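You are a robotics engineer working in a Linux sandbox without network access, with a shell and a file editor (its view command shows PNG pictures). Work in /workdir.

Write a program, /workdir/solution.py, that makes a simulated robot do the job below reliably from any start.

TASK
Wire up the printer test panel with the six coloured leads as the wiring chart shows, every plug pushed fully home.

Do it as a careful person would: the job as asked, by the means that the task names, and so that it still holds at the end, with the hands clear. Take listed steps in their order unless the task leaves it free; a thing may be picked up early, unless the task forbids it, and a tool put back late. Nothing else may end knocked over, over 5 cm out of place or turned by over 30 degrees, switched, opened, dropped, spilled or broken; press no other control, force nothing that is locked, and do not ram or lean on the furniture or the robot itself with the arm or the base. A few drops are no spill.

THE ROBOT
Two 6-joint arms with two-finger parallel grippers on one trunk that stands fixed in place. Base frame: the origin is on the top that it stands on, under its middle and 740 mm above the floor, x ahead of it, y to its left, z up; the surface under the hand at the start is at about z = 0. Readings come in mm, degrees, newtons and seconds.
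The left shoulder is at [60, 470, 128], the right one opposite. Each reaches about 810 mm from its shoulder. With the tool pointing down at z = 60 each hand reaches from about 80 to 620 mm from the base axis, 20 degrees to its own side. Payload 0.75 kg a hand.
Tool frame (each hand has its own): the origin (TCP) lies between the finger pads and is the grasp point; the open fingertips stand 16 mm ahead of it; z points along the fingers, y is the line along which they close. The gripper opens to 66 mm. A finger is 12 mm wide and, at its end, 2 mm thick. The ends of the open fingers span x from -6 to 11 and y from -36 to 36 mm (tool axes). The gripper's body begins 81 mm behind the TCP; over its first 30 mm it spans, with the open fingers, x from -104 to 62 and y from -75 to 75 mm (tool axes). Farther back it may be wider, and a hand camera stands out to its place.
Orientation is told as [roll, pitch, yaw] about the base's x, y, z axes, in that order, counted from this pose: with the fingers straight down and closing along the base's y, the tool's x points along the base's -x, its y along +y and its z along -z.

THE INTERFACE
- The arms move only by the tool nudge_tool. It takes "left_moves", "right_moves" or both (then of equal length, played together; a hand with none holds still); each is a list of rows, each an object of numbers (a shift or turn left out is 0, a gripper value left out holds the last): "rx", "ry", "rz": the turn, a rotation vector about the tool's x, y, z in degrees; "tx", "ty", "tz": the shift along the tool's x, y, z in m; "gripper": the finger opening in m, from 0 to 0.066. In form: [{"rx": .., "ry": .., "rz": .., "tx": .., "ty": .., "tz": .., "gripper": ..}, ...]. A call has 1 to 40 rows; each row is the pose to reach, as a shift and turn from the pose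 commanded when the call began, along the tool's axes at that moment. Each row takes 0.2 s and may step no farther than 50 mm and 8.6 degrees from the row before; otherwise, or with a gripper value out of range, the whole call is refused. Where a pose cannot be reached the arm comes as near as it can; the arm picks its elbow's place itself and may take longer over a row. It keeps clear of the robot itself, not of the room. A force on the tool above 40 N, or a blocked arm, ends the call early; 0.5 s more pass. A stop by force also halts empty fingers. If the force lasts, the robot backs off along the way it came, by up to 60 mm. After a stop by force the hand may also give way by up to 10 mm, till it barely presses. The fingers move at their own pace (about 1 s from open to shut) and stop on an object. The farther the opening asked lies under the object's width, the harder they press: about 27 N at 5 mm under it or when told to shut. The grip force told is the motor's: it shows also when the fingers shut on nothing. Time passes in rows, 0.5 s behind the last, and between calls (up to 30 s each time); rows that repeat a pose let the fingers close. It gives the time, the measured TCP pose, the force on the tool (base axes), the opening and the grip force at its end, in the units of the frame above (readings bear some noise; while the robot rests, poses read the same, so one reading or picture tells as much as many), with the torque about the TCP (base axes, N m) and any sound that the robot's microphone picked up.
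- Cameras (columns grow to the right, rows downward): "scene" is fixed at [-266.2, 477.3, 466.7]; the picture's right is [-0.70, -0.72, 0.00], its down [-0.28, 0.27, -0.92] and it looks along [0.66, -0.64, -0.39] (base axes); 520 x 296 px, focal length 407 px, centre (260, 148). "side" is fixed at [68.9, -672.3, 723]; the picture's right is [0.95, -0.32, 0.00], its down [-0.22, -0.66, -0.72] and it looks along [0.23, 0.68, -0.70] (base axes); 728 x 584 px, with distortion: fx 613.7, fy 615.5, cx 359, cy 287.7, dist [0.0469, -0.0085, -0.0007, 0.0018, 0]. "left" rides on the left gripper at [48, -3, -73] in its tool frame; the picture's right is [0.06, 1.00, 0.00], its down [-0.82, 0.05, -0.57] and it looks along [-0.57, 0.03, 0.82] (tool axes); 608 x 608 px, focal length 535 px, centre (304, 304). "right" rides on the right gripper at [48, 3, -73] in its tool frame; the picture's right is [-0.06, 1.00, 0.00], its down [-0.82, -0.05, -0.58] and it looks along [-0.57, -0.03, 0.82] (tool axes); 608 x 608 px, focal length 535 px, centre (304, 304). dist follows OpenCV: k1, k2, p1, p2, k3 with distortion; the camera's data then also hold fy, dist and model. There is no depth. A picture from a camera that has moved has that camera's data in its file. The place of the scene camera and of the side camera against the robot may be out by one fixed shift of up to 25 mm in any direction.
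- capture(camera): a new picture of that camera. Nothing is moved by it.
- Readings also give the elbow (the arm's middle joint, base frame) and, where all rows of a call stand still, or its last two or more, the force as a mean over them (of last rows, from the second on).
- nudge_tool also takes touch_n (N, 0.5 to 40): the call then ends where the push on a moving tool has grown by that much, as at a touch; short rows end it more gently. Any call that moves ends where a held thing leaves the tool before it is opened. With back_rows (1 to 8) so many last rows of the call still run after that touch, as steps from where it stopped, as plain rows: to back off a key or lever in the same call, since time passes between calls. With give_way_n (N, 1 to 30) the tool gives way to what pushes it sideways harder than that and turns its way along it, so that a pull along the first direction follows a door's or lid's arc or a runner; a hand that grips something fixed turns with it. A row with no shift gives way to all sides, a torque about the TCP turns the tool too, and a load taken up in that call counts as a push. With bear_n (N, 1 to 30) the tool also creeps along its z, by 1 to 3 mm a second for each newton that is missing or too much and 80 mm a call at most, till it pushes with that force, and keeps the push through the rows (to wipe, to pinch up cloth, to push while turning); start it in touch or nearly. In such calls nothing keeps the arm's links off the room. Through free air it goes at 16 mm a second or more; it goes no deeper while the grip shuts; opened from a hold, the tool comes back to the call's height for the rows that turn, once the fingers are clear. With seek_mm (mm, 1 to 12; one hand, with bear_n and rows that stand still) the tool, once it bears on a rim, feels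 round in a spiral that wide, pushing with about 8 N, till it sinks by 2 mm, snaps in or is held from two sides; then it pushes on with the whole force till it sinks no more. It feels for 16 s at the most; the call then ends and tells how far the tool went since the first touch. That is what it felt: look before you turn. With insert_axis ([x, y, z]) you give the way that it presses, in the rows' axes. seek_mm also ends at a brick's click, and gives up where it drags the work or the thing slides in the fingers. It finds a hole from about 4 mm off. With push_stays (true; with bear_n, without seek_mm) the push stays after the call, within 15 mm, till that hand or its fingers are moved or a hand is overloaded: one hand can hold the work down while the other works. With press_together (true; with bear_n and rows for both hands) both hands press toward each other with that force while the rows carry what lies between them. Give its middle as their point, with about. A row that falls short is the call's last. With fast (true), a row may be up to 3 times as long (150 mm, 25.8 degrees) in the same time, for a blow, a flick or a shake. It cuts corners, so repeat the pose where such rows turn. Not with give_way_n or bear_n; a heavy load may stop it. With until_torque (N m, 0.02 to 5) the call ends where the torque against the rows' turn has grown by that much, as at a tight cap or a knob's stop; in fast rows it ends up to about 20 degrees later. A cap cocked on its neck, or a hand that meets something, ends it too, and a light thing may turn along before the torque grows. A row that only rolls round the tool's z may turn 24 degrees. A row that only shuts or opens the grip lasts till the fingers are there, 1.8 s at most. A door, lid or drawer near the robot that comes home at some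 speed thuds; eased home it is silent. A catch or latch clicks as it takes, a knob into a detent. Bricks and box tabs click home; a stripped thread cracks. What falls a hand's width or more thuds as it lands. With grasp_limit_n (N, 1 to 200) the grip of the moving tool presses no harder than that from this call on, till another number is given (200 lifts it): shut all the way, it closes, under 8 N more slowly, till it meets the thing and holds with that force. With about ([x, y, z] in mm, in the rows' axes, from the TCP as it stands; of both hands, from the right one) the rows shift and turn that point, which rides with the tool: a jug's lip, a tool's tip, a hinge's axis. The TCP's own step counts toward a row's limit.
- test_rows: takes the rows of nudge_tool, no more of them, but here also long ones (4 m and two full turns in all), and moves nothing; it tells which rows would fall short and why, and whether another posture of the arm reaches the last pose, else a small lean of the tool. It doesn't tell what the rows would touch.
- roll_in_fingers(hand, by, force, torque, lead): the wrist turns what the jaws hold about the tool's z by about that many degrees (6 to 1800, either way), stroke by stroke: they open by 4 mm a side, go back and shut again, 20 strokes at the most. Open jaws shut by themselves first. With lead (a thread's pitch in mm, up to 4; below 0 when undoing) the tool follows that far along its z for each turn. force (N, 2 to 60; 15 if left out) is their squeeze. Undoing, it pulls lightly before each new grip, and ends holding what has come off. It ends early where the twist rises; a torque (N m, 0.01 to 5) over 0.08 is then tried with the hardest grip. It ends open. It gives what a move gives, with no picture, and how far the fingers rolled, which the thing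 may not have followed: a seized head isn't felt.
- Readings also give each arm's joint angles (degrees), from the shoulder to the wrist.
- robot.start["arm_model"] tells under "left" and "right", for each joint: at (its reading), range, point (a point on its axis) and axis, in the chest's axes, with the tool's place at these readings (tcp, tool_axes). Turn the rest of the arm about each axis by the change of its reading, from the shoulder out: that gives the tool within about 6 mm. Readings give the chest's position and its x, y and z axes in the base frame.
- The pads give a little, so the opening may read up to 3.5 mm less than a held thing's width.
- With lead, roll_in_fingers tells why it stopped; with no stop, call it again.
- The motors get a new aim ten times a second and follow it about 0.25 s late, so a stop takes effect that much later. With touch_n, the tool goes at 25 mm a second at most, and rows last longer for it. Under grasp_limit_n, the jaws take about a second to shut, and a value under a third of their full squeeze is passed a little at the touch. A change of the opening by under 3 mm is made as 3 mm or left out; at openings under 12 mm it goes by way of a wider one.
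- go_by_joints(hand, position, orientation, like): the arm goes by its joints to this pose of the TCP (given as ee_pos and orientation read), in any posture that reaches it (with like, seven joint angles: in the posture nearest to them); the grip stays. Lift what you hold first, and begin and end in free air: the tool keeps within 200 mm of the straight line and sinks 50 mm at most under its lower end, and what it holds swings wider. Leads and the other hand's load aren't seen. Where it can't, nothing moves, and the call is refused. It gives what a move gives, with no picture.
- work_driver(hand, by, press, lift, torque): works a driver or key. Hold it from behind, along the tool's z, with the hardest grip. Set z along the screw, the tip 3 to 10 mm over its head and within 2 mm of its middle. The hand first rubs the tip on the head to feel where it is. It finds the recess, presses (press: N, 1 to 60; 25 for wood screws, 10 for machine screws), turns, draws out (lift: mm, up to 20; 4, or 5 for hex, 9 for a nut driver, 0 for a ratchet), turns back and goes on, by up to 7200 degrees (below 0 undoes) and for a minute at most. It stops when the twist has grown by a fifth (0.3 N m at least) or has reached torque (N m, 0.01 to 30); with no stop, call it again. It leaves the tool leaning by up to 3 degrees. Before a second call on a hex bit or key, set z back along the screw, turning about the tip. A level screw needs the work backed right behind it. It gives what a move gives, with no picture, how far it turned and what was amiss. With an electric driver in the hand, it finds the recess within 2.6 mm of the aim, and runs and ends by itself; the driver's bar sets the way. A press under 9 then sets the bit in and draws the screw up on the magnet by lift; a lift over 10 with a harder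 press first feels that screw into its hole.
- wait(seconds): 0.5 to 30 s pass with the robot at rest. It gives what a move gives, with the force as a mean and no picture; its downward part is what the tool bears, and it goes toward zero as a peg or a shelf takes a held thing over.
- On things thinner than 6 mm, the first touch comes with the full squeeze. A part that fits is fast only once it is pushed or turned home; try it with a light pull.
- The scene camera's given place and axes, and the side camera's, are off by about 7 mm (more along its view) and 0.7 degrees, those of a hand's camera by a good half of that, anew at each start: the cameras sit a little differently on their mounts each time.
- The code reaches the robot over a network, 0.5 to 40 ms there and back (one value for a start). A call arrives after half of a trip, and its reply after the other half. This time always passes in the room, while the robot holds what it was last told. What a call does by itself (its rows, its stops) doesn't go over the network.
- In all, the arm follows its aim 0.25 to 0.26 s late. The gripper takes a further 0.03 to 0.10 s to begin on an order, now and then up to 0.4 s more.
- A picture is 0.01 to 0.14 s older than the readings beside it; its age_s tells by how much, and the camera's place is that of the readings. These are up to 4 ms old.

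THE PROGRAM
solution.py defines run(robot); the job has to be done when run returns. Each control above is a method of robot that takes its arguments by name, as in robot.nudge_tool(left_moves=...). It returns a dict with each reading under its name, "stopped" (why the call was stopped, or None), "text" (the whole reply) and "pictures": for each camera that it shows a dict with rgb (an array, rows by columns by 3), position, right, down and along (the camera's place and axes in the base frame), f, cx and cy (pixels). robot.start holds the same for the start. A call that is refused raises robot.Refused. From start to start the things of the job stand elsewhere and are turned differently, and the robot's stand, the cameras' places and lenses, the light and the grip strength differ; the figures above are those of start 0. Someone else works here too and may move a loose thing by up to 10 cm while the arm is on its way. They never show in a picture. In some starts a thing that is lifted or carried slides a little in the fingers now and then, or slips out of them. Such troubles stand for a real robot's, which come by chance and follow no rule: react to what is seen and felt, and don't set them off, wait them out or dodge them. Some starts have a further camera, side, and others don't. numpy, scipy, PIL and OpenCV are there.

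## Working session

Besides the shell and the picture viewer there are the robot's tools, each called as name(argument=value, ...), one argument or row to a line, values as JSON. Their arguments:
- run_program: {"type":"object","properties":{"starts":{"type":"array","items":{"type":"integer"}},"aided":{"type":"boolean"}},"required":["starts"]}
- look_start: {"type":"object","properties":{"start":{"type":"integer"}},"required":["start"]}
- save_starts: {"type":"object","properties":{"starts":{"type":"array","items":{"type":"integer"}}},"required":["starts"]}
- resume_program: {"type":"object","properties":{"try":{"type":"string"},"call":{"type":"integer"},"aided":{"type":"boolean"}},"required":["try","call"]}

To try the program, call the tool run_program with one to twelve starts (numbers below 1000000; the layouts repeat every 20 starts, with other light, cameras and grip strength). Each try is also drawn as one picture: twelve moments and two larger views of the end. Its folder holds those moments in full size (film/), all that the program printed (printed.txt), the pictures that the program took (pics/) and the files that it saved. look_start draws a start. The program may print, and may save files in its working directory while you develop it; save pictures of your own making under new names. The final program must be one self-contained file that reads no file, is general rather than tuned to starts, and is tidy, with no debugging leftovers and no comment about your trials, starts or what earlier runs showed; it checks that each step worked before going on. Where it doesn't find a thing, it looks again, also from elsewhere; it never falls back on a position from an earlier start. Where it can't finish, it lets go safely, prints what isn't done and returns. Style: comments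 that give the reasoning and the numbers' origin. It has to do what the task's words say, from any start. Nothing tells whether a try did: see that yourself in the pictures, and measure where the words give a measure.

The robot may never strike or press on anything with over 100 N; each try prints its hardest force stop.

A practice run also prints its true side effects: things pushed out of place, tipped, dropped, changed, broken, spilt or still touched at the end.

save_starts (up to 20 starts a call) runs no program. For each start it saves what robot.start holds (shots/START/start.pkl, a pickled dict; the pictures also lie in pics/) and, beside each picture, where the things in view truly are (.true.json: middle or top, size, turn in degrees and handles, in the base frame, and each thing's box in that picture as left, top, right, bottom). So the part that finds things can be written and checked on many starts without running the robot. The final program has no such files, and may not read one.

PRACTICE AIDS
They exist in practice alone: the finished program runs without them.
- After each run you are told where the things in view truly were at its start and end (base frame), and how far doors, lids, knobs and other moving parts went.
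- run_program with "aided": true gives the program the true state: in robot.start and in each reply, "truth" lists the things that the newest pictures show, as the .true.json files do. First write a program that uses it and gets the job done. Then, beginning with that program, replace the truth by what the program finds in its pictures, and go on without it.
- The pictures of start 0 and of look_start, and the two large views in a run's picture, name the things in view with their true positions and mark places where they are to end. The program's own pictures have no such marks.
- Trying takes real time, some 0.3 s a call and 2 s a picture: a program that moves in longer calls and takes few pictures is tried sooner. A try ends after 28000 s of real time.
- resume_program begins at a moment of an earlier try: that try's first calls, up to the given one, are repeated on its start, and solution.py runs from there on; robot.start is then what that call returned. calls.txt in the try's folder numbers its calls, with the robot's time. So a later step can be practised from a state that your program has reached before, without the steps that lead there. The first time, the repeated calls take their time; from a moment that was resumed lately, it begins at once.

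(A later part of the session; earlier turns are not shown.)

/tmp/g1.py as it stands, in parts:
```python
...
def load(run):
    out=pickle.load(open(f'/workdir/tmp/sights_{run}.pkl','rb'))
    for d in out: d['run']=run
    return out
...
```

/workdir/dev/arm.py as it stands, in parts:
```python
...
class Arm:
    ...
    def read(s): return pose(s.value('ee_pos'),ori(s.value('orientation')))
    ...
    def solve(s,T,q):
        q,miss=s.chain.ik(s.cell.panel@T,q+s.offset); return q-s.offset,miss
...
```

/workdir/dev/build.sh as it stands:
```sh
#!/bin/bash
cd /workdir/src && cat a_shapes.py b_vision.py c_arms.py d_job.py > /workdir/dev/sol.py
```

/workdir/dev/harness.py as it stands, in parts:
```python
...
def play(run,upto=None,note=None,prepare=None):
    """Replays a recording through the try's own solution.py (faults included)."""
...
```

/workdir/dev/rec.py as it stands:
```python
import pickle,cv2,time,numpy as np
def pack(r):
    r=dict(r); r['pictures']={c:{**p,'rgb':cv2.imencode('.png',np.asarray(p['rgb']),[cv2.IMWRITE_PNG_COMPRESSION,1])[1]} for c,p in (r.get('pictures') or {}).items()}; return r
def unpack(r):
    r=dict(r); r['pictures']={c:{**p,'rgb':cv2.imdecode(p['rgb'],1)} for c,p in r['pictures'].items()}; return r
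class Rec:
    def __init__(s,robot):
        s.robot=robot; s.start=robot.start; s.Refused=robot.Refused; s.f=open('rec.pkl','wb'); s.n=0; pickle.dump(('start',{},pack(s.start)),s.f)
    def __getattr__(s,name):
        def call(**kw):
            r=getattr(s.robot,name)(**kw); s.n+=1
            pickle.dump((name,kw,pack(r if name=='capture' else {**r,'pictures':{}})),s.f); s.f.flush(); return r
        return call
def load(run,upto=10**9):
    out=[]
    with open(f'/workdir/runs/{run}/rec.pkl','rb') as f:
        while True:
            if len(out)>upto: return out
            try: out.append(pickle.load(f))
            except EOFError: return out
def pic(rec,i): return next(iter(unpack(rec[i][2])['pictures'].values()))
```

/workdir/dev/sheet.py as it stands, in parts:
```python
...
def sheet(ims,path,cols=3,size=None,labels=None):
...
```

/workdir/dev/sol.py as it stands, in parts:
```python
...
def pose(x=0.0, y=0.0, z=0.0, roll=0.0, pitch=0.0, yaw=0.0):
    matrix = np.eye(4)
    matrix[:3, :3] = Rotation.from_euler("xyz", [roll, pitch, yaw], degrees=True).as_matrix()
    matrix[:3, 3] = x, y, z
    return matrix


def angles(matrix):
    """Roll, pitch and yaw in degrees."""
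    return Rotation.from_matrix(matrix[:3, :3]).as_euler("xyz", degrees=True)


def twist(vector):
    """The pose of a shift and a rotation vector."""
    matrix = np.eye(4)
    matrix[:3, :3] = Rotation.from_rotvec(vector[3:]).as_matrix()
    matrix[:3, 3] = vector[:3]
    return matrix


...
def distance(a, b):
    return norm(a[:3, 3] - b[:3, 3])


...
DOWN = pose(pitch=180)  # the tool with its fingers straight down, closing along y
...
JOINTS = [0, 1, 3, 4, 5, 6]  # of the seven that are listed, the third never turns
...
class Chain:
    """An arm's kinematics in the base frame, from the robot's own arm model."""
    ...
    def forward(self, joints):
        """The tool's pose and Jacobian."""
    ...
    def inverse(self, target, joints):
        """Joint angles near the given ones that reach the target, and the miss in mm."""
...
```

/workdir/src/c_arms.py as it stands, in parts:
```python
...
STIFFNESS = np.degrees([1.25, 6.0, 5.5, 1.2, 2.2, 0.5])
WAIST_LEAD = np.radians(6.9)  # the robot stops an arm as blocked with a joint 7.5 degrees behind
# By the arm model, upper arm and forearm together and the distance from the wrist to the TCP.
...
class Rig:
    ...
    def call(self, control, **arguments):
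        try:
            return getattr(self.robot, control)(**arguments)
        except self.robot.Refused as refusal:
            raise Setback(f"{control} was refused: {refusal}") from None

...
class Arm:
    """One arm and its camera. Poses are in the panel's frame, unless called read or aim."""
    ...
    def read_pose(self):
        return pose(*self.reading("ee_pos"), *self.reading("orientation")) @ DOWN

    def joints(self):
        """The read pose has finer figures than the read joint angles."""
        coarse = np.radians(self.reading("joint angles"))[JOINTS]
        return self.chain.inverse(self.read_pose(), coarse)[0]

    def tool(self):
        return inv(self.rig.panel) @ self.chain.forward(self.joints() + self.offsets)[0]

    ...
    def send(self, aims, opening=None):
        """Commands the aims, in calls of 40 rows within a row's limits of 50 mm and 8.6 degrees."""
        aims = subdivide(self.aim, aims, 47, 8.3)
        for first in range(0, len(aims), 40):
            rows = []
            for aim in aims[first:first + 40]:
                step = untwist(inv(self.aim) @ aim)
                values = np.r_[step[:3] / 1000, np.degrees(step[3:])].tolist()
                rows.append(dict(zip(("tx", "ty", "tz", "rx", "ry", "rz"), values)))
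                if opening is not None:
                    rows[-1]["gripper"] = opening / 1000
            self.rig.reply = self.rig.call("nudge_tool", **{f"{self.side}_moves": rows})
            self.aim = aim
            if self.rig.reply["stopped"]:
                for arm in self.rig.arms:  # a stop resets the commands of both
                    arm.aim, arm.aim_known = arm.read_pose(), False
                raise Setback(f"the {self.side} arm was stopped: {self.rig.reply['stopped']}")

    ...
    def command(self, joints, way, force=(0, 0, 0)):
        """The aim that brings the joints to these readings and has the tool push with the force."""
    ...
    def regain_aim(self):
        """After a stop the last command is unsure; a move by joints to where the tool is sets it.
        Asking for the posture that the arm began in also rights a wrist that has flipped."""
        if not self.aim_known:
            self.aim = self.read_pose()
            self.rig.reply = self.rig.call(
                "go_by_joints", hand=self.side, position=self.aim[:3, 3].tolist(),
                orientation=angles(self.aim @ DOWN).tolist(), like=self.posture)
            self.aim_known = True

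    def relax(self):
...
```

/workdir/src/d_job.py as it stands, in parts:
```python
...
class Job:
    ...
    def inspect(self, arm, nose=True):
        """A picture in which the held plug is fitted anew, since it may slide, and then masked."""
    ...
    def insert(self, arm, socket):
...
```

```bash
cd /workdir && cat > tmp/miss.py <<'E'
import sys; sys.path.insert(0,'/workdir/dev')
import harness, sol, numpy as np, inspect
run=sys.argv[1]
out=[]
real=sol.Arm.move
def move(self,*stops,**k):
    try: real(self,*stops,**k)
    finally:
        if k.get('force') is None:
            d=self.tool()[:3,3]-stops[-1][:3,3]
            out.append((self.rig.robot.n,self.side,inspect.stack()[1].function,np.linalg.norm(d),d,stops[-1][:3,3],np.degrees(self.drag[:,0]),np.degrees(self.drag[:,1])))
sol.Arm.move=move
harness.play(run)
m=np.array([o[3] for o in out]); print(run,len(m),'median %.1f p90 %.1f p99 %.1f'%tuple(np.percentile(m,[50,90,99])))
for o in sorted(out,key=lambda o:-o[3])[:6]: print('  ',o[0],o[1],o[2],round(o[3],1),o[4].round(1),o[5].round(),o[6].round(2),o[7].round(2))
E
for r in 022_start200 022_start204 022_start210; do python3 tmp/miss.py $r > tmp/miss_$r.txt 2>&1 & done; wait; cat tmp/miss_022*.txt | grep -v "^Chart\|^All"
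python3 - <<'E'
import json,glob,os
fs=sorted(glob.glob('/workdir/runs/021_start204/pics/*.json'))
for f in fs[-12:]:
    d=json.load(open(f)); print(os.path.basename(f),d['position'],d['along'])
print()
for f in fs:
    n=int(os.path.basename(f)[:3])
    if 195<n<245: d=json.load(open(f)); print(os.path.basename(f),d['position'],d['along'])
E
```

```text
control box X: the left arm was stopped: stopped in row 3 (left hand): the force on the tool passed its limit at 40 N (the readings are from after the stop); the commanded pose is now the measured one
022_start200 271 median 2.9 p90 8.3 p99 12.3
   679 left gauge 13.4 [ -2.6   4.4 -12.4] [-31.  85.  85.] [ 0.09 -0.37 -0.65 -0.37  0.15 -0.13] [0.33 0.6  0.43 0.13 0.1  0.3 ]
   182 left carry 13.1 [ -1.6   3.9 -12.4] [-33.  89.  66.] [ 0.03 -0.3  -0.01  0.03 -0.23  0.08] [0.33 0.64 0.46 0.2  0.09 0.33]
   444 left view_mat 12.4 [ -0.8   3.  -12. ] [-198.   48.  168.] [ 0.02 -0.48 -0.66 -0.01 -0.01 -0.08] [0.33 0.6  0.42 0.13 0.1  0.3 ]
   232 left carry 12.3 [ -1.3   5.1 -11.1] [-157.   26.   62.] [-0.01 -0.17 -0.24 -0.03  0.01 -0.  ] [0.33 0.62 0.45 0.21 0.1  0.33]
   304 right view_mat 12.3 [ -0.8  -4.2 -11.5] [-198.   96.  173.] [ 0.08 -0.25 -0.66 -0.08  0.12  0.01] [0.22 0.54 0.43 0.17 0.14 0.27]
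   583 left view_mat 12.1 [ -0.7   3.3 -11.6] [-198.   58.  168.] [ 0.08 -0.43 -0.63 -0.1  -0.    0.04] [0.33 0.6  0.42 0.13 0.1  0.3 ]
022_start204 237 median 1.4 p90 2.6 p99 3.8
   53 right line_up 4.2 [0.5 2.5 3.3] [-39.  51.  33.] [-0.04 -0.18  0.05  0.1  -0.4   0.02] [0.29 0.59 0.3  0.16 0.19 0.22]
   21 left calibrate 3.9 [-0.9  1.3 -3.6] [-148.   58.  168.] [-0.05 -0.13 -0.04  0.34 -0.32 -0.14] [0.32 0.64 0.63 0.23 0.23 0.38]
   507 left view_mat 3.9 [-0.6  2.1 -3.2] [-198.   48.  168.] [-0.11  0.09 -0.5   0.33  0.09 -0.13] [0.29 0.54 0.49 0.08 0.12 0.17]
   51 right line_up 3.6 [ 0.1 -1.8 -3.1] [-50.  51.  45.] [ 0.03 -0.1  -0.49  0.13 -0.04 -0.04] [0.28 0.59 0.5  0.16 0.17 0.26]
   454 right approach 3.6 [-2.3  0.8 -2.6] [ -67. -281.   32.] [-0.07 -0.11 -0.09 -0.61  0.07  0.15] [0.29 0.53 0.41 0.14 0.03 0.24]
   506 right carry 3.3 [-1.6  2.7 -1.2] [ -55. -334.   64.] [-0.2   0.09 -0.24 -0.37  0.31 -0.14] [0.28 0.48 0.46 0.16 0.03 0.26]
022_start210 235 median 1.4 p90 2.5 p99 3.8
   88 right view_mat 4.2 [ 0.8 -2.3 -3.4] [-198.   40.  175.] [-0.03  0.05 -0.55  0.38  0.12  0.06] [0.31 0.62 0.47 0.16 0.17 0.27]
   169 left approach 4.0 [-2.3  1.6 -2.8] [-67. 281.  32.] [ 0.03 -0.05 -0.17 -0.23  0.05 -0.06] [0.33 0.56 0.43 0.12 0.2  0.23]
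   188 right approach 3.9 [ 0.4 -2.9 -2.6] [-184.   39.   85.] [-0.02  0.08 -0.6   0.31  0.2  -0.04] [0.31 0.6  0.49 0.16 0.18 0.26]
   245 right view_mat 3.6 [ 0.8 -2.  -2.9] [-198.   96.  173.] [ 0.04 -0.12 -0.14  0.22 -0.   -0.06] [0.3  0.6  0.5  0.13 0.14 0.24]
   71 left park 3.5 [-2.7  1.7 -1.4] [-140.  358.  190.] [ 0.14  0.12 -0.14 -0.19 -0.01  0.24] [0.27 0.6  0.56 0.16 0.22 0.24]
   503 left view_mat 3.2 [ 0.5  2.1 -2.3] [-198.   48.  168.] [-0.02  0.05 -0.3   0.35  0.    0.08] [0.32 0.56 0.39 0.14 0.21 0.18]
727_right.json [303.8, -131.9, 139.8] [0.862, -0.0432, -0.5051]
729_right.json [305.1, -98.0, 140.4] [0.862, -0.0432, -0.5052]
731_right.json [304.0, -63.1, 140.9] [0.862, -0.0453, -0.5049]
733_right.json [304.9, -30.4, 140.5] [0.8615, -0.0483, -0.5054]
739_left.json [227.5, 307.4, 263.7] [0.4875, -0.345, -0.8021]
740_right.json [234.7, -336.3, 278.1] [0.4079, 0.1417, -0.902]
744_left.json [226.3, 308.3, 263.1] [0.4849, -0.3468, -0.8029]
745_right.json [234.3, -336.6, 278.0] [0.4073, 0.1416, -0.9023]
747_left.json [290.7, -5.7, 131.6] [0.894, -0.0296, -0.4472]
749_left.json [292.4, 82.5, 136.6] [0.8955, -0.0349, -0.4437]
751_left.json [294.8, 163.7, 139.3] [0.8953, -0.0435, -0.4432]
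753_left.json [296.3, 244.5, 142.0] [0.894, -0.0425, -0.446]

197_left.json [283.5, -8.7, 89.9] [0.8997, -0.0395, -0.4347]
203_left.json [300.0, -9.8, 91.3] [0.9014, -0.0339, -0.4319]
206_left.json [301.3, -8.5, 91.3] [0.9018, -0.0382, -0.4306]
208_left.json [301.8, -7.9, 91.3] [0.9018, -0.0393, -0.4305]
210_left.json [304.9, -7.7, 91.5] [0.901, -0.0372, -0.4322]
212_left.json [307.4, -7.7, 91.9] [0.9004, -0.0375, -0.4334]
219_left.json [292.3, -7.4, 138.3] [0.8994, -0.0315, -0.4361]
221_left.json [216.3, 191.7, 257.3] [0.5093, 0.021, -0.8603]
223_left.json [115.4, -31.1, 240.9] [0.6639, -0.1128, -0.7392]
225_left.json [227.5, 189.3, 139.7] [0.8885, -0.0473, -0.4564]
230_left.json [258.4, 187.6, 89.2] [0.8907, -0.0713, -0.4489]
233_left.json [256.8, 189.7, 76.6] [0.8852, -0.0699, -0.4601]
235_left.json [251.5, 191.2, 116.7] [0.8858, -0.0601, -0.4602]
240_right.json [236.2, -336.7, 281.4] [0.4177, 0.1543, -0.8954]
```

```bash
cd /workdir && python3 dev/aims.py 022_start200 171 192 | cut -c1-330; echo; python3 dev/aims.py 022_start200 676 687 | cut -c1-260; echo; python3 dev/aims.py 022_start204 596 607 | cut -c1-260; python3 - <<'E'
import sys; sys.path.insert(0,'/workdir/dev')
from rec import load
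r=load('022_start200',182)
for i in range(175,181):
    print(i,r[i][0],{k:v for k,v in r[i][1].items() if 'moves' not in k}); 
    if r[i][0]=='go_by_joints' or i==175: print(r[i][2]['text'])
E
```

```text
171 l 3 [401.7  12.4  55.5] off [65.4 44.6  1.3] q [49.9 45.6 52.8  9.9 76.7 50.8] dq [-6.9  0.1 -0.6 -2.8 -2.   0.1] F [-17.6  -1.9   5.7] []
173 l 3 [401.9  12.2  55.6] off [70.1 40.2  9.3] q [49.9 45.6 52.8  9.9 76.7 51.2] dq [-6.9  0.1 -1.9 -2.7 -2.4  0.3] F [-27.3  10.3   1. ] []
175 l 3 [401.9  13.1  56.4] off [72.6 36.9 11.3] q [49.9 45.7 52.5  9.9 77.2 51.8] dq [-6.9 -0.1 -2.  -2.6 -3.5 -1. ] F [-2.5  3.9  2.2] ['stopped in row 3 (left hand): the force on the tool passed its limit at 40 N (the readings are from after the stop); the commanded pose is now the measured one']
176 l 8 [385.5  12.6  92.6] off [-0.3 -1.7 14.2] q [51.3 41.9 52.4  9.4 80.9 53.8] dq [ 0.1 -1.6  0.2  0.1 -0.3 -0.1] F [ 0.9  0.1 -1.6] []
177 GO left [385.5  12.6  92.6] [384.6  13.6  87.2] None stops so far: 1, the hardest at 40 N
178 r 9 [ 300.6 -211.2   89.1] off [2.1 3.9 6.3] q [ 39.8  -0.3 119.6  16.3  52.6  26.8] dq [ 0.2 -0.4 -0.7  0.2  0.1 -0. ] F [ 0.3 -0.2 -2.7] []
179 GO right [ 300.6 -211.2   89.1] [ 300.3 -211.8   87.3] None stops so far: 1, the hardest at 40 N
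180 r 8 [ 266.  -315.8  200.6] off [ 2.6 -1.   9.2] q [ 23.2 -16.8 114.9  17.7  87.2  18.3] dq [-0.6 -0.9 -1.   0.2  0.4 -0.8] F [-0.6  0.6 -1.6] []
182 l 3 [376.3  18.2  71.2] off [-1.5 -3.9 21.2] q [51.8 42.3 55.7  9.2 79.9 54.3] dq [ 0.4 -2.4  0.2 -0.1 -0.4  0.4] F [ 4.8 -4.8 -0.7] []
184 l 4 [361.1  17.6  73. ] off [-1.2 -4.2 20.5] q [56.1 36.3 65.8  0.6 70.9 59.8] dq [ 0.4 -1.9 -0.4 -0.2  0.   0.1] F [ 3.5 -4.1  0.2] []
185 r 7 [ 207.4 -211.6  182.7] off [2.2 2.7 6.2] q [ 57.7  -8.9 108.9   3.9  83.1  52.4] dq [ 0.  -0.3 -1.  -0.2  0.   0.2] F [-1.2 -1.9 -1.5] []
187 r 7 [ 297.6 -210.8   61.4] off [3.8 0.  0.6] q [ 40.1   2.5 122.3  17.7  47.7  25.2] dq [-0.3  0.3 -0.4 -0.  -0.  -0.5] F [0.6 0.3 1.6] []
188 r 6 [ 300.5 -210.7   29.9] off [ 1.5 -1.3 -4.6] q [ 39.9   6.7 124.2  19.4  42.   22.3] dq [-0.2  0.7  0.2  0.2 -0.9 -0.5] F [-2.8 -3.4 15.6] []
189 r 3 [ 300.5 -210.7   29.8] off [-17.4  -3.6 -15.2] q [ 39.9   6.7 124.2  19.4  42.   22.3] dq [ 1.4  1.7  1.2 -0.   0.7 -0.4] F [ 6.5  0.7 18.3] []
190 l 4 [368.1  16.1  59.8] off [ 5.3 -3.6 11.9] q [55.5 38.1 65.3  0.9 69.5 58.9] dq [-0.2 -0.8 -0.7 -0.  -0.5 -0.2] F [-2.2  3.9  0.4] []
192 l 4 [379.8  16.2  54.3] off [ 6.2 -3.6 11.1] q [54.6 39.1 64.6  0.8 68.2 57.8] dq [-0.2 -0.5 -1.  -0.4 -0.4  0. ] F [-3.3  3.9  0.2] []

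676 r 4 [376.4 -31.   93.3] off [-0.5  6.  10.2] q [ 61.5  32.   72.1 -21.9  66.3  64.6] dq [ 0.4 -0.5 -0.8 -0.2 -0.1  0.3] F [-2.1 -4.6 -0.4] []
678 r 14 [ 267.9 -317.5  200.8] off [-2.5 -0.2  5.8] q [ 22.8 -16.6 114.6  17.4  87.5  17.3] dq [-0.1 -1.3  0.1  0.5  0.  -0.3] F [2.7 1.3 0.6] []
679 l 13 [376.4  19.6  84.3] off [ 0.8 -6.2 10.8] q [ 61.5  36.1  66.2 -19.6  70.1  70.5] dq [ 0.4 -0.3 -1.4 -0.6  0.3  0.1] F [-1.5  3.4  0.3] []
681 l 5 [375.5 107.7  89.6] off [ 3.6  1.2 14.2] q [ 56.4  20.8  91.  -21.2  59.1  69.5] dq [-0.4 -1.9  0.4 -0.4 -0.6  0. ] F [ 2.6 -3.4 -0.1] []
683 l 5 [373.6 187.4  89.9] off [ 3.2  0.9 11.7] q [ 49.8   9.2 108.4 -21.7  50.6  66.3] dq [-0.3 -1.5 -0.1 -0.3  0.  -0.3] F [ 1.8 -3.1  0.6] []
685 l 5 [372.3 265.   91.2] off [2.1 1.2 8.8] q [ 40.9  -0.6 120.9 -20.3  45.   57.7] dq [-0.4 -1.4  0.3 -0.2 -0.5  0.1] F [ 1.8 -1.3  0.2] []
687 l 11 [264.  279.9 202.8] off [-0.   0.4  6.1] q [ 19.1 -18.9 121.1  35.1  79.2  17.5] dq [-0.5 -0.8 -0.2  0.6  0.4 -0.4] F [ 1.1 -1.2  0.2] []

596 r 4 [380.6 -32.   97.6] off [-2.2  2.9 -0.2] q [ 61.7  31.7  72.4 -24.2  65.9  69.8] dq [ 0.3  0.2 -0.4  0.3  0.1 -0.6] F [-1.4 -4.3  0.5] []
598 r 14 [ 269.3 -320.9  202.3] off [-1.5 -2.4 -0. ] q [ 23.  -17.4 114.8  16.1  86.9  22. ] dq [-0.3 -0.1  0.1 -0.   0.5  0.1] F [1.4 1.5 1.4] []
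599 l 13 [367.2  -8.8 101.6] off [-0.  -4.   0.3] q [ 66.   35.4  66.5 -28.1  66.   70.3] dq [ 0.2  0.6 -0.9 -0.1  0.1 -0.1] F [-1.4  4.2 -0.5] []
601 l 5 [370.   78.7 103.6] off [2.  2.5 4. ] q [ 61.   20.2  91.6 -29.9  54.8  70.7] dq [-0.5 -0.7  0.3  0.3 -0.3 -1. ] F [ 2.  -4.6  0.5] []
603 l 5 [371.8 159.3 102.3] off [1.  2.1 3.1] q [ 54.5   8.8 108.7 -30.4  46.9  67. ] dq [-0.3 -0.5  0.   0.3  0.2 -0.9] F [ 1.3 -3.1  0.4] []
605 l 5 [373.5 240.9 104.6] off [0.3 1.6 0.2] q [ 45.5  -1.7 121.7 -28.5  41.2  58.4] dq [-0.1 -0.1  0.1 -0.4  0.1 -0.1] F [ 1.4 -1.6 -0.8] []
607 l 10 [266.1 277.3 196.7] off [-0.4  0.7  0.1] q [ 24.4 -20.4 121.3  28.1  74.2  17.6] dq [-0.2 -0.1 -0.  -0.   0.3  0.1] F [ 1.  -1.7  0.2] []
175 nudge_tool {}
time_s: 192.1
left_ee_pos: [401.9, 13.1, 56.4]
left_orientation: [-9.6, 4.9, 3.3]
left_ft_force: [-2.5, 3.9, 2.2]
left_moment: [0.01, -0.31, 0.19]
left_grip_width: 14.8
left_finger_force: 32.9
left_joint angles: [49.9, 45.7, 0.0, 52.5, 9.9, 77.2, 51.8]
left_elbow: [225.0, 274.2, 294.8]
right_ee_pos: [302.5, -210.1, 29.9]
right_orientation: [16.1, 0.3, 3.7]
right_ft_force: [-0.7, -0.1, 3.4]
right_moment: [0.03, 0.04, 0.03]
right_grip_width: 0.0
right_finger_force: 22.7
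right_joint angles: [39.7, 6.8, 0.0, 124.3, 20.1, 41.4, 21.7]
right_elbow: [133.1, -410.2, 419.1]
left joints allow a turn about the tool's z of: [220.0, -120.0]
chest position: [-0.0, -0.1, 128.0]
chest axes: [[1.0, 0.0, 0.0001], [0.0, 1.0, 0.0], [-0.0001, 0.0, 1.0]]
stops so far: 1, the hardest at 40 N
stopped in row 3 (left hand): the force on the tool passed its limit at 40 N (the readings are from after the stop); the commanded pose is now the measured one
176 nudge_tool {}
177 go_by_joints {'hand': 'left', 'position': [385.5, 12.6, 92.6], 'orientation': [-9.3, 4.799999999999981, 3.3000000000000016], 'like': [52.0, 17.2, 0.0, 66.8, 0.0, 97.4, 51.6]}
time_s: 195.0
left_ee_pos: [384.6, 13.6, 87.2]
left_orientation: [-8.9, 5.0, 3.3]
left_ft_force: [0.2, 0.5, 1.0]
left_moment: [-0.02, 0.0, -0.02]
left_grip_width: 14.6
left_finger_force: 33.3
left_joint angles: [51.3, 42.1, 0.0, 53.1, 9.3, 80.5, 53.8]
left_elbow: [213.2, 279.2, 311.0]
right_ee_pos: [301.9, -209.7, 30.0]
right_orientation: [16.0, 0.2, 3.9]
right_ft_force: [0.4, -0.4, -0.5]
right_moment: [0.0, 0.03, 0.02]
right_grip_width: 0.0
right_finger_force: 22.4
right_joint angles: [39.9, 6.8, 0.0, 124.2, 19.9, 41.4, 21.8]
right_elbow: [132.9, -409.0, 418.9]
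chest position: [-0.1, -0.1, 128.0]
chest axes: [[1.0, 0.0, 0.0], [0.0, 1.0, 0.0], [0.0, 0.0, 1.0]]
stops so far: 1, the hardest at 40 N
178 nudge_tool {}
179 go_by_joints {'hand': 'right', 'position': [300.6, -211.2, 89.1], 'orientation': [15.8, 0.29999999999998134, 3.899999999999996], 'like': [50.0, 5.5, 0.0, 76.6, 0.1, 98.9, 49.5]}
time_s: 198.1
left_ee_pos: [384.0, 14.4, 83.8]
left_orientation: [-8.5, 5.3, 3.4]
left_ft_force: [-2.2, 1.3, 0.1]
left_moment: [-0.05, -0.01, 0.01]
left_grip_width: 14.6
left_finger_force: 33.1
left_joint angles: [51.3, 42.4, 0.0, 53.1, 9.3, 80.7, 53.8]
left_elbow: [214.0, 278.2, 309.0]
right_ee_pos: [300.3, -211.8, 87.3]
right_orientation: [15.5, 0.5, 4.0]
right_ft_force: [-0.4, -0.5, 1.4]
right_moment: [0.02, 0.04, 0.0]
right_grip_width: 0.0
right_finger_force: 23.1
right_joint angles: [39.8, 0.0, 0.0, 119.7, 16.2, 52.7, 26.9]
right_elbow: [106.1, -431.9, 428.0]
chest position: [-0.1, -0.1, 128.0]
chest axes: [[1.0, 0.0, 0.0], [0.0, 1.0, 0.0], [0.0, 0.0, 1.0]]
stops so far: 1, the hardest at 40 N
180 nudge_tool {}
```

```bash
cd /workdir && python3 dev/aims.py 022_start200 1 687 > tmp/aims200.txt; echo "right park:"; grep " r .*\[ *26[0-9]\.[0-9]* *-3[12][0-9]\.[0-9]* *\(19\|20\)" tmp/aims200.txt | cut -c1-170 | head -24; echo "left park:"; grep " l .*\[ *26[0-9]\.[0-9]* *2[78][0-9]\.[0-9]* *\(19\|20\)" tmp/aims200.txt | cut -c1-170| head -24; grep -l "go_by_joints" runs/*/calls.txt | tr '\n' ' '
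```

```text
right park:
81 r 14 [ 269.  -317.5  205.1] off [-2.6 -1.3  0.9] q [ 22.2 -17.2 114.5  18.2  87.4  16.8] dq [ 0.2 -0.5  0.2 -0.3  0.2  0.4] F [1.4 1.3 0.6] []
120 r 16 [ 266.4 -318.1  204.2] off [-0.5 -0.4  1.7] q [ 22.3 -17.6 115.   18.2  87.3  17. ] dq [ 0.1 -0.2 -0.3 -0.3  0.3  0.3] F [ 1.6  1.1 -0.2] []
180 r 8 [ 266.  -315.8  200.6] off [ 2.6 -1.   9.2] q [ 23.2 -16.8 114.9  17.7  87.2  18.3] dq [-0.6 -0.9 -1.   0.2  0.4 -0.8] F [-0.6  0.6 -1.6] []
214 r 12 [ 265.9 -317.5  201.3] off [2.9 1.1 9.6] q [ 22.8 -17.1 115.1  17.7  87.3  17.6] dq [-0.1 -0.7 -1.4  0.1  0.3 -0.4] F [-0.7  0.3 -1.6] []
288 r 13 [ 266.3 -317.1  201.5] off [-1.7 -0.1  5.5] q [ 23.  -17.2 115.1  17.6  87.   17.8] dq [-0.1 -0.8 -0.4  0.3  0.6 -0.3] F [2.1 0.5 0.8] []
332 r 18 [ 265.9 -317.8  202. ] off [-1.1 -0.3  3.9] q [ 23.  -17.2 114.9  17.4  87.4  17.8] dq [-0.1 -0.7 -0.1  0.2  0.1 -0.3] F [2.  1.1 0.8] []
382 r 13 [ 265.7 -316.6  202.1] off [1.7 0.8 8.8] q [ 23.  -17.1 114.9  17.7  87.3  17.7] dq [-0.1 -0.9 -1.   0.2  0.2 -0.2] F [ 0.5 -0.4 -2. ] []
678 r 14 [ 267.9 -317.5  200.8] off [-2.5 -0.2  5.8] q [ 22.8 -16.6 114.6  17.4  87.5  17.3] dq [-0.1 -1.3  0.1  0.5  0.  -0.3] F [2.7 1.3 0.6] []
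left park:
30 l 4 [268.5 278.8 205.7] off [ 1.2  1.5 -3.8] q [ 18.3 -17.9 120.1  36.2  80.1  16.4] dq [ 0.   0.6 -0.  -0.8 -0.2  0.4] F [-0.4 -0.9  0.4] []
76 l 11 [267.2 280.3 209.8] off [-0.3  0.4 -1.4] q [ 18.2 -18.8 120.   35.9  80.2  16.6] dq [-0.  -0.1  0.3 -0.  -0.2  0. ] F [ 1.6 -0.8  0.1] []
239 l 16 [262.7 279.2 203.5] off [1.5 0.9 4.8] q [ 19.2 -18.9 121.1  35.4  79.4  17.7] dq [-0.6 -0.6 -0.3  0.4  0.3 -0.6] F [ 1.5 -1.   0.8] []
285 l 12 [263.3 279.3 204. ] off [1.1 0.8 5.3] q [ 19.2 -18.9 120.9  35.2  79.6  17.7] dq [-0.7 -0.7 -0.2  0.6  0.1 -0.6] F [ 2.2 -1.   0.2] []
385 l 11 [265.5 280.3 205.5] off [-0.8 -0.2  3.6] q [ 18.8 -18.8 120.6  35.3  79.7  17.4] dq [-0.2 -0.8  0.1  0.4 -0.1 -0.3] F [ 1.8 -0.8  2.7] []
427 l 13 [264.9 278.9 203.7] off [2.8 0.1 9.6] q [ 19.  -18.4 120.7  35.4  79.7  17.5] dq [-0.4 -1.1 -0.8  0.3 -0.1 -0.4] F [-0.3 -0.6 -1.3] []
472 l 19 [264.8 278.7 203.7] off [-0.1  1.3  4.8] q [ 19.  -18.7 121.   35.6  79.2  17.4] dq [-0.4 -0.8 -0.3  0.1  0.4 -0.3] F [ 1.8 -1.1 -0.1] []
520 l 14 [265.3 279.5 202.7] off [-0.9  0.5  5.7] q [ 19.  -18.6 121.   35.3  79.2  17.3] dq [-0.4 -0.9 -0.2  0.5  0.3 -0.2] F [ 1.3 -1.   0.5] []
565 l 12 [264.  281.  203.7] off [ 3.2 -2.   9.9] q [ 18.7 -18.9 121.   35.3  79.7  17. ] dq [-0.1 -0.8 -1.   0.5 -0.1  0.1] F [ 0.2 -0.2 -1.2] []
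612 l 18 [264.9 281.1 203.7] off [-0.8 -1.   4.8] q [ 18.7 -18.7 120.8  35.2  79.7  17.2] dq [-0.1 -0.9  0.   0.5 -0.1 -0.1] F [ 2.4 -1.4  0.7] []
659 l 18 [264.4 279.2 204. ] off [-0.3  1.   4.5] q [ 19.2 -18.7 120.7  35.2  79.5  17.4] dq [-0.6 -0.9  0.1  0.5  0.1 -0.3] F [ 2.4 -1.1  0.1] []
687 l 11 [264.  279.9 202.8] off [-0.   0.4  6.1] q [ 19.1 -18.9 121.1  35.1  79.2  17.5] dq [-0.5 -0.8 -0.2  0.6  0.4 -0.4] F [ 1.1 -1.2  0.2] []
runs/017_start12/calls.txt runs/017_start14/calls.txt runs/017_start16/calls.txt runs/017_start9/calls.txt runs/021_start204/calls.txt runs/021_start210/calls.txt runs/022_start200/calls.txt 
```

```bash
cd /workdir && cat > tmp/epochs.py <<'E'
import sys; sys.path.insert(0,'/workdir/dev')
import sol,numpy as np,pickle; from sol import *; from rec import load
np.set_printoptions(precision=2,suppress=True,linewidth=220)
def rp(r,s): return pose(*r[s+'_ee_pos'],*r[s+'_orientation'])@DOWN
def data(run):
    D={'left':[],'right':[]}; ep={'left':0,'right':0}; info={'left':{},'right':{}}
    for i,(name,kw,r) in enumerate(load(run)):
        if i==0:
            aim={s:rp(r,s) for s in D}; ch={s:Chain(r['arm_model'][s],np.array(r['chest position'])) for s in D}; prev={s:np.radians(r[s+'_joint angles'])[JOINTS] for s in D}
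            for s in D: info[s][0]=('start',i,aim[s],aim[s])
            last=r; continue
        if name=='go_by_joints':
            s=kw['hand']; aim[s]=pose(*kw['position'],*kw['orientation'])@DOWN; ep[s]+=1; info[s][ep[s]]=('go',i,aim[s],rp(r,s))
        if name=='nudge_tool':
            for s in D:
                if s+'_moves' in kw:
                    w=kw[s+'_moves'][-1]; aim[s]=aim[s]@twist(np.r_[[1000*w.get(k,0) for k in('tx','ty','tz')],np.radians([w.get(k,0) for k in('rx','ry','rz')])])
                    m=rp(r,s); q=ch[s].inverse(m,np.radians(r[s+'_joint angles'])[JOINTS])[0]
                    if not r['stopped'] and m[2,3]>75 and distance(m,rp(last,s))>25:
                        D[s].append(dict(i=i,ep=ep[s],q=q,dq=ch[s].inverse(aim[s],q)[0]-q,way=np.sign(q-prev[s])*(abs(q-prev[s])>.02),J=ch[s].forward(q)[1],p=m[:3,3],aim=aim[s],held=10<r[s+'_grip_width']<17))
                    prev[s]=q
            if r['stopped']:
                for s in D: aim[s]=rp(r,s); ep[s]+=1; info[s][ep[s]]=('stop',i,aim[s],aim[s])
        if 'left_ee_pos' in r: last=r
    return D,info
if __name__=='__main__':
    out={}
    for run in sys.argv[1:]: out[run]=data(run)
    pickle.dump(out,open('/workdir/tmp/epochs.pkl','wb'))
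E
python3 tmp/epochs.py 017_start12 017_start14 017_start16 017_start9 017_start3 022_start200 022_start204 022_start210 018_start17 018_start18 018_start19 018_start21 018_start22 018_start26
cat > tmp/epfit.py <<'E'
import sys; sys.path.insert(0,'/workdir/dev')
import pickle,numpy as np; from sol import *
np.set_printoptions(precision=1,suppress=True,linewidth=220)
out=pickle.load(open('/workdir/tmp/epochs.pkl','rb'))
for run,(D,info) in out.items():
  for s in D:
    d=D[s]; eps=[e for e in sorted({x['ep'] for x in d}) if sum(x['ep']==e for x in d)>=4]
    if len(eps)<2: continue
    d=[x for x in d if x['ep'] in eps]
    A=[];b=[]
    for x in d:
        F=np.zeros((6,24+6*(len(eps)-1)))
        for j in range(6):
            F[j,4*j:4*j+4]=1,x['way'][j],x['J'][2,j]/500,max(0,abs(x['J'][2,1])-380)/200
        k=eps.index(x['ep'])
        if k:
            c=info[s][x['ep']][2][:3,3]; L=np.eye(6); L[:3,3:]=-np.cross(np.eye(3),x['p']-c).T*-1*-1
            L[:3,3:]=np.array([np.cross(e,x['p']-c) for e in np.eye(3)]).T
            F[:,24+6*(k-1):24+6*k]=-np.linalg.solve(x['J'],L)@np.diag([1,1,1,*[np.pi/180]*3])*180/np.pi
        A.append(F); b.append(np.degrees(x['dq']))
    A=np.concatenate(A); b=np.concatenate(b); reg=np.r_[np.full(24,.05),np.tile([.002]*3+[.05]*3,len(eps)-1)]
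    c=np.linalg.solve(A.T@A+np.diag(reg),A.T@b)
    print(run,s,'rms %.2f'%np.std(A@c-b),'n0',sum(x['ep']==eps[0] for x in d),info[s][eps[0]][0])
    for k,e in enumerate(eps[1:]):
        kind,i,t,m=info[s][e]
        print('    ',kind,i,'n',sum(x['ep']==e for x in d),'at',t[:3,3],'true-believed',c[24+6*k:30+6*k],'| meas-target',m[:3,3]-t[:3,3],np.degrees(Rotation.from_matrix(m[:3,:3]@t[:3,:3].T).as_rotvec()))
E
python3 tmp/epfit.py
```

```text
017_start12 left rms 0.57 n0 18 start
     go 202 n 16 at [309.2  72.6  84.8] true-believed [ -1.1   4.4 -10.7   1.3   0.6  -0.1] | meas-target [-0.5  0.5 -3.7] [ 0.3  0.2 -0. ]
     go 351 n 34 at [312.2 139.   91.2] true-believed [-1.5  3.2 -8.2  1.1  0.4 -0.2] | meas-target [ 1.1  0.7 -3.2] [0.2 0.2 0.1]
017_start16 right rms 0.35 n0 34 start
     go 480 n 60 at [ 257.1 -209.4   85.9] true-believed [-2.  -0.6 -4.3 -0.5  0.8  0.1] | meas-target [ 2.6 -0.6 -1.4] [-0.2 -0.3 -0. ]
017_start9 left rms 0.27 n0 23 start
     go 251 n 37 at [318.3 153.5  70.4] true-believed [-1.5  1.9 -7.4  0.9  0.7 -0.1] | meas-target [-1.4  1.2 -2.6] [ 0.3  0.4 -0.1]
022_start200 left rms 0.27 n0 14 start
     go 177 n 32 at [385.5  12.6  92.6] true-believed [ -2.5   1.7 -10.9   0.8   0.8   0. ] | meas-target [-0.9  1.  -5.4] [ 0.4  0.2 -0. ]
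022_start200 right rms 0.29 n0 14 start
     go 179 n 41 at [ 300.6 -211.2   89.1] true-believed [-1.1 -2.7 -4.7 -0.6  0.4  0.2] | meas-target [-0.3 -0.6 -1.8] [-0.3  0.2  0.1]
```

```bash
cd /workdir && python3 - <<'E'
def sub(path, old, new):
    s=open(path).read()
    assert s.count(old)==1,(path,old,s.count(old))
    open(path,'w').write(s.replace(old,new))
C='src/c_arms.py'
sub(C,'''WAIST_LEAD =''','''# By the readings, a resting shoulder hangs 1.1 degrees under its command. Aims count from the
# hanging arm, so this has to be allowed for wherever the robot sets its command anew.
HANG = np.radians([0, 1.1, 0, 0, 0, 0])
WAIST_LEAD =''')
sub(C,'''                for arm in self.rig.arms:  # a stop resets the commands of both
                    arm.aim, arm.aim_known = arm.read_pose(), False
''','''                for arm in self.rig.arms:  # a stop sets the commands of both to their readings
                    arm.aim, arm.aim_known = arm.chain.forward(arm.joints() + HANG)[0], False
''')
sub(C,'''            self.aim = self.read_pose()
            self.rig.reply = self.rig.call(
                "go_by_joints", hand=self.side, position=self.aim[:3, 3].tolist(),
                orientation=angles(self.aim @ DOWN).tolist(), like=self.posture)
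            self.aim_known = True
''','''            aim, command = self.read_pose(), self.chain.forward(self.joints() - HANG)[0]
            self.rig.reply = self.rig.call(
                "go_by_joints", hand=self.side, position=command[:3, 3].tolist(),
                orientation=angles(command @ DOWN).tolist(), like=self.posture)
            self.aim, self.aim_known = aim, True
''')
E
bash dev/build.sh; python3 - <<'E'
import json,glob,os
fs=sorted(glob.glob('/workdir/runs/021_start200/pics/*.json'))
for f in fs:
    n=int(os.path.basename(f)[:3])
    if 395<n<530: d=json.load(open(f)); print(os.path.basename(f)[:5],[round(x) for x in d['position']],end='; ')
E
cat dev/sheet.py
```

```text
396_r [318, -136, 96]; 399_r [320, -136, 96]; 401_r [323, -136, 96]; 403_r [323, -135, 96]; 409_r [308, -135, 144]; 411_r [227, -174, 270]; 413_r [255, -180, 145]; 417_r [287, -180, 96]; 421_r [287, -181, 79]; 423_r [280, -180, 119]; 426_l [175, 4, 258]; 431_r [287, -339, 104]; 433_r [298, -339, 93]; 439_r [314, -341, 91]; 441_r [316, -341, 92]; 443_r [316, -341, 92]; 445_r [317, -340, 92]; 447_r [318, -340, 92]; 449_r [319, -340, 92]; 455_r [303, -337, 144]; 457_l [176, 3, 257]; 463_r [288, -337, 160]; 466_r [320, -337, 104]; 470_l [235, 318, 280]; 472_r [234, -338, 285]; 474_r [305, -334, 142]; 476_l [173, 4, 256]; 482_r [289, -338, 160]; 485_r [320, -336, 106]; 488_r [331, -326, 114]; 494_l [235, 318, 279]; 496_r [234, -337, 283]; 498_r [306, -337, 143]; 500_l [175, 4, 257]; 506_r [288, -337, 159]; 509_r [320, -335, 105]; 512_r [319, -336, 92]; 514_r [319, -336, 92]; 516_r [320, -336, 92]; 518_r [321, -336, 92]; 520_r [321, -336, 92]; 526_r [305, -337, 145]; 528_r [228, -161, 270]; import pickle,cv2,numpy as np,sys
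def sheet(ims,path,cols=3,size=None,labels=None):
    out=[]
    for i,im in enumerate(ims):
        im=np.ascontiguousarray(im)
        if size: im=cv2.resize(im,size if isinstance(size,tuple) else (size,size),interpolation=cv2.INTER_AREA if im.shape[1]>(size[0] if isinstance(size,tuple) else size) else cv2.INTER_CUBIC)
        if labels: cv2.putText(im,str(labels[i]),(4,16),cv2.FONT_HERSHEY_SIMPLEX,0.5,(255,255,0),1,cv2.LINE_AA)
        out.append(im)
    while len(out)%cols: out.append(np.zeros_like(out[0]))
    cv2.imwrite(path,np.vstack([np.hstack(out[i:i+cols]) for i in range(0,len(out),cols)])[:,:,::-1])
```

```bash
cd /workdir && python3 - <<'E'
import sys; sys.path.insert(0,'dev')
import cv2,numpy as np; from sheet import sheet
ids=[431,439,443,449,455,463,466,474,482,485,488,498,509,512,520,526]
ims=[cv2.imread(f'runs/021_start200/pics/{i:03d}_right.png')[::-1,::-1,::-1][130:450,150:470] for i in ids]
sheet(ims,'tmp/a.png',4,400,ids)
E
```

```text
(no output)
```

View /workdir/tmp/a.png

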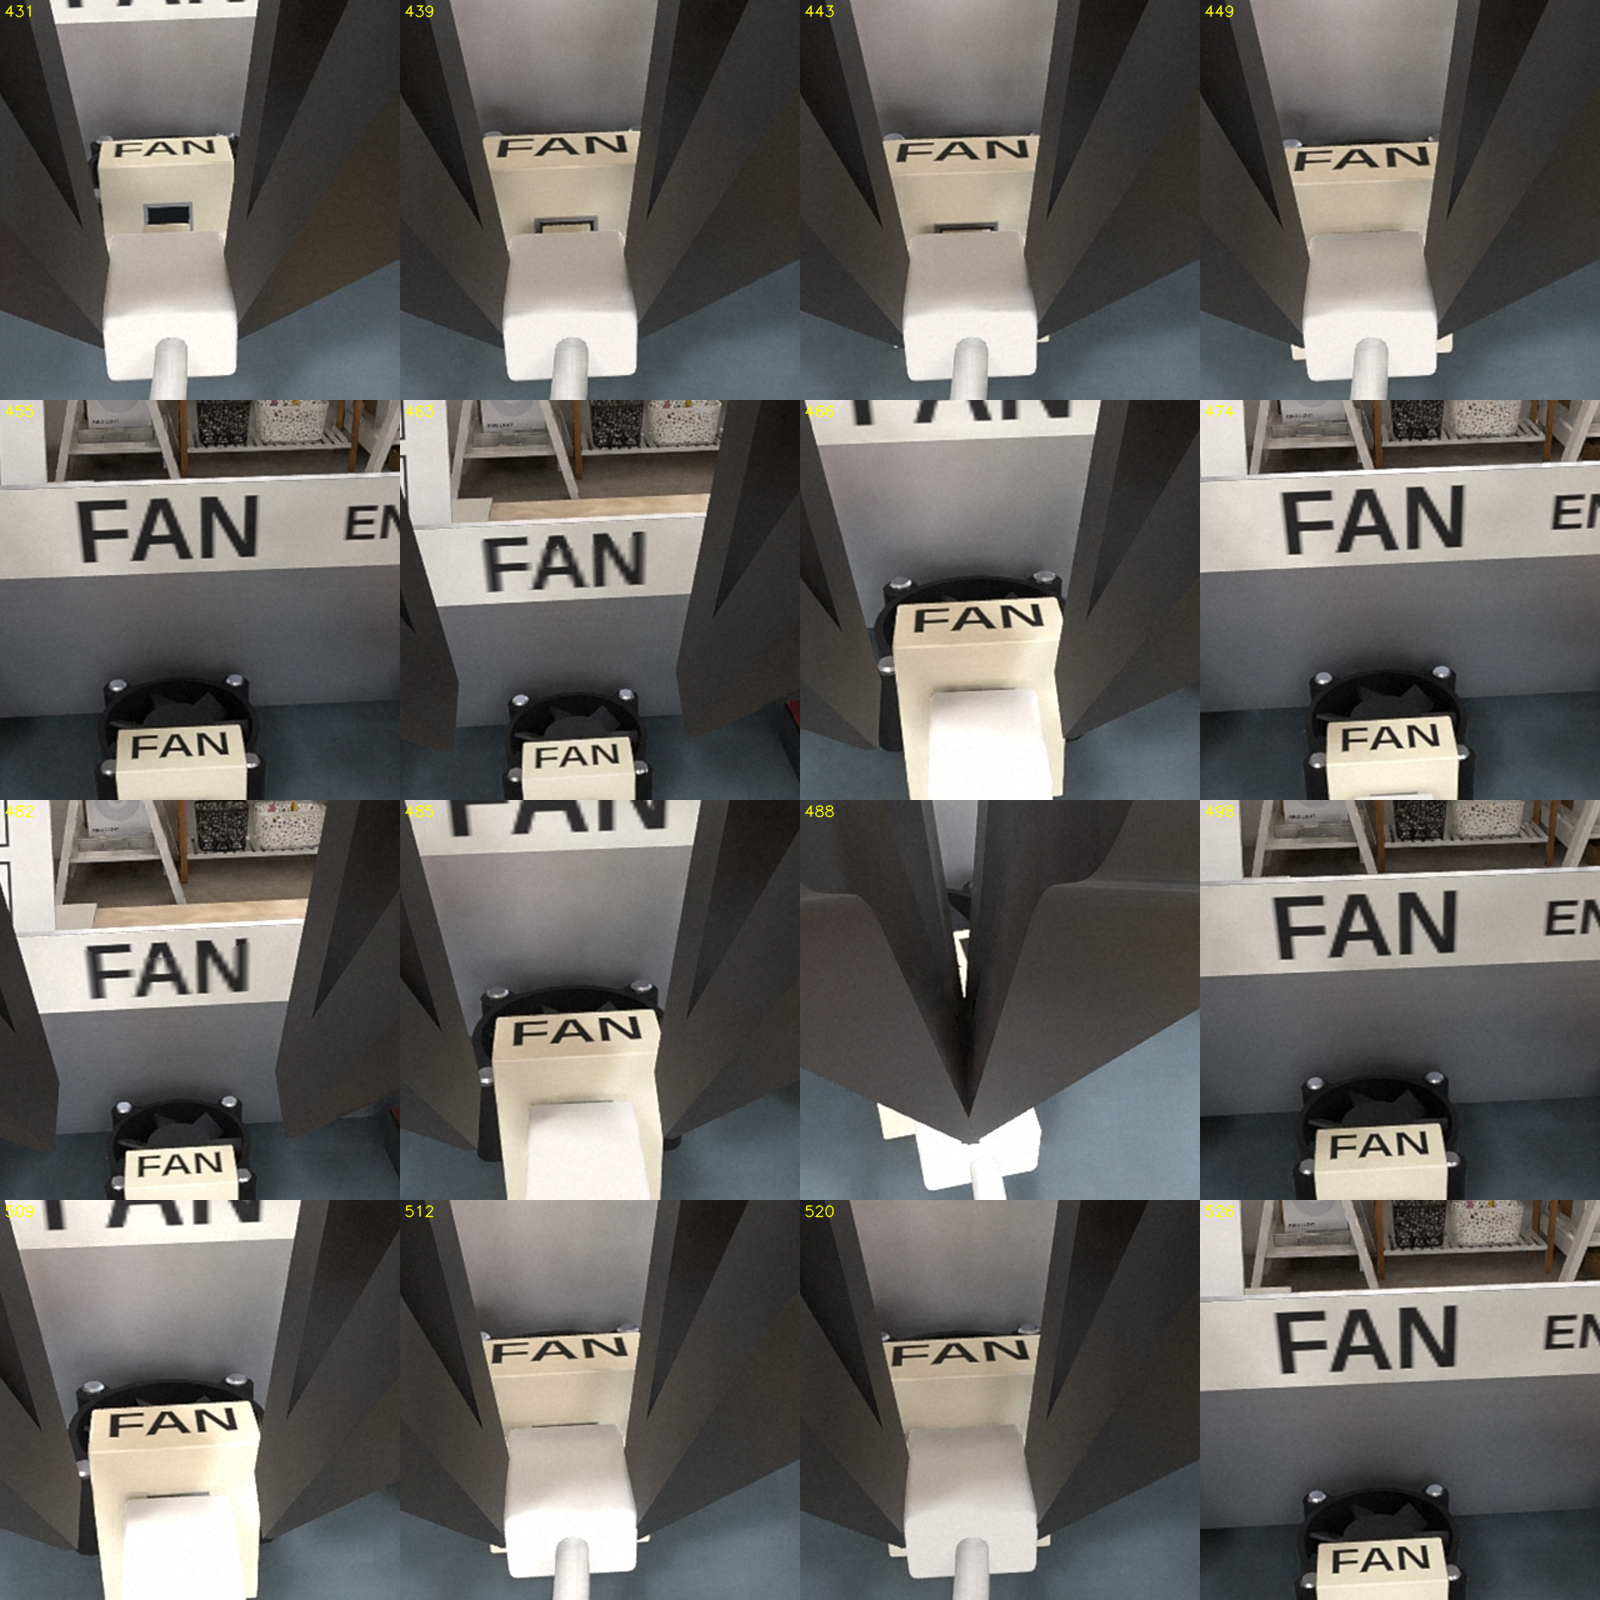

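```bash
cd /workdir && python3 - <<'E'
import sys; sys.path.insert(0,'dev')
import cv2,numpy as np; from sheet import sheet
ids=[455,474,498,526]
ims=[cv2.imread(f'runs/021_start200/pics/{i:03d}_right.png')[::-1,::-1,::-1][410:570,220:380] for i in ids]
from rec import load,pic
L=[l for l in open('runs/022_start200/log.txt') if 'SEATED device FAN' in l or 'SEATED control box FAN' in l]; print(L)
r=load('022_start200')
for l in L: ims.append(pic(r,int(l.split()[0]))['rgb'][::-1,::-1][410:570,220:380]); ids.append(l.split()[0])
sheet(ims,'tmp/a.png',4,400,ids)
E
grep -h "SEATED" runs/018_*/log.txt runs/022_*/log.txt | awk '{n=NF; d=$(n-3); k=$3" "$4" "(($3=="control")?$5:""); s[k]=s[k]" "d} END{for(k in s) print k, s[k]}' | sort
```

```text
['429 SEATED control box FAN 7.4 87 1.0 210.0\n', '474 SEATED device FAN 7.4 81 0.93 211.0\n', '665 SEATED device FAN 7.6 86 1.0 246.0\n', '671 SEATED control box FAN 7.3 87 1.0 204.0\n']
control box E  7.3 7.3 7.3 7.3 7.5 7.3 7.2 7.2 7.2 7.2 7.2 7.3 7.3 7.4 7.2 7.3 7.3 7.3
control box FAN  7.3 7.2 7.3 7.2 7.2 7.2 7.2 7.1 6.8 7.2 7.2 7.1 7.4 7.3 7.3 7.2 7.3 7.2
control box STOP  7.3 7.3 7.3 7.3 7.3 7.4 7.2 7.2 7.2 7.4 7.2 7.3 7.5 7.4 7.2 7.3 7.4 7.3
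control box X  7.3 7.2 6.9 7.2 7.8 7.4 7.3 7.2 7.5 7.4 7.4 7.3 7.4 7.3 7.2 7.3 7.2 7.2
control box Y  7.3 7.1 7.3 7.3 7.2 7.2 7.3 7.2 7.2 7.3 7.5 7.2 7.4 7.3 7.4 7.2 7.3 7.2
control box Z  7.2 7.2 7.3 7.3 7.8 7.3 7.2 7.1 7.4 7.3 7.3 7.3 7.3 7.3 7.3 7.3 7.3 7.3
device E   7.5 7.5 7.5 7.4 7.0 7.1 7.6 7.5 6.9 6.9 7.3 7.6 7.6 7.6 7.5 7.5 7.7 7.7
device FAN   7.6 7.4 7.7 7.5 7.1 6.5 7.3 7.4 7.9 7.7 7.3 7.5 7.4 7.6 7.5 7.5 7.4 7.5
device STOP   7.7 7.6 7.7 7.7 7.4 7.6 7.3 7.5 7.6 7.7 7.6 7.7 7.7 7.7 7.5 7.6 7.8 7.8
device X   7.5 7.5 7.5 7.6 7.2 7.6 7.2 7.2 7.6 7.7 7.7 7.6 7.5 7.7 7.5 7.5 7.6 7.4
device Y   7.6 7.5 7.8 7.6 7.9 7.8 7.6 7.1 7.8 7.6 7.7 7.6 7.7 7.6 7.7 7.6 7.7 7.5
device Z   7.3 7.4 7.5 7.4 7.6 7.6 6.8 7.3 7.7 7.6 7.4 7.5 7.3 7.6 7.5 7.6 7.5 7.6
```

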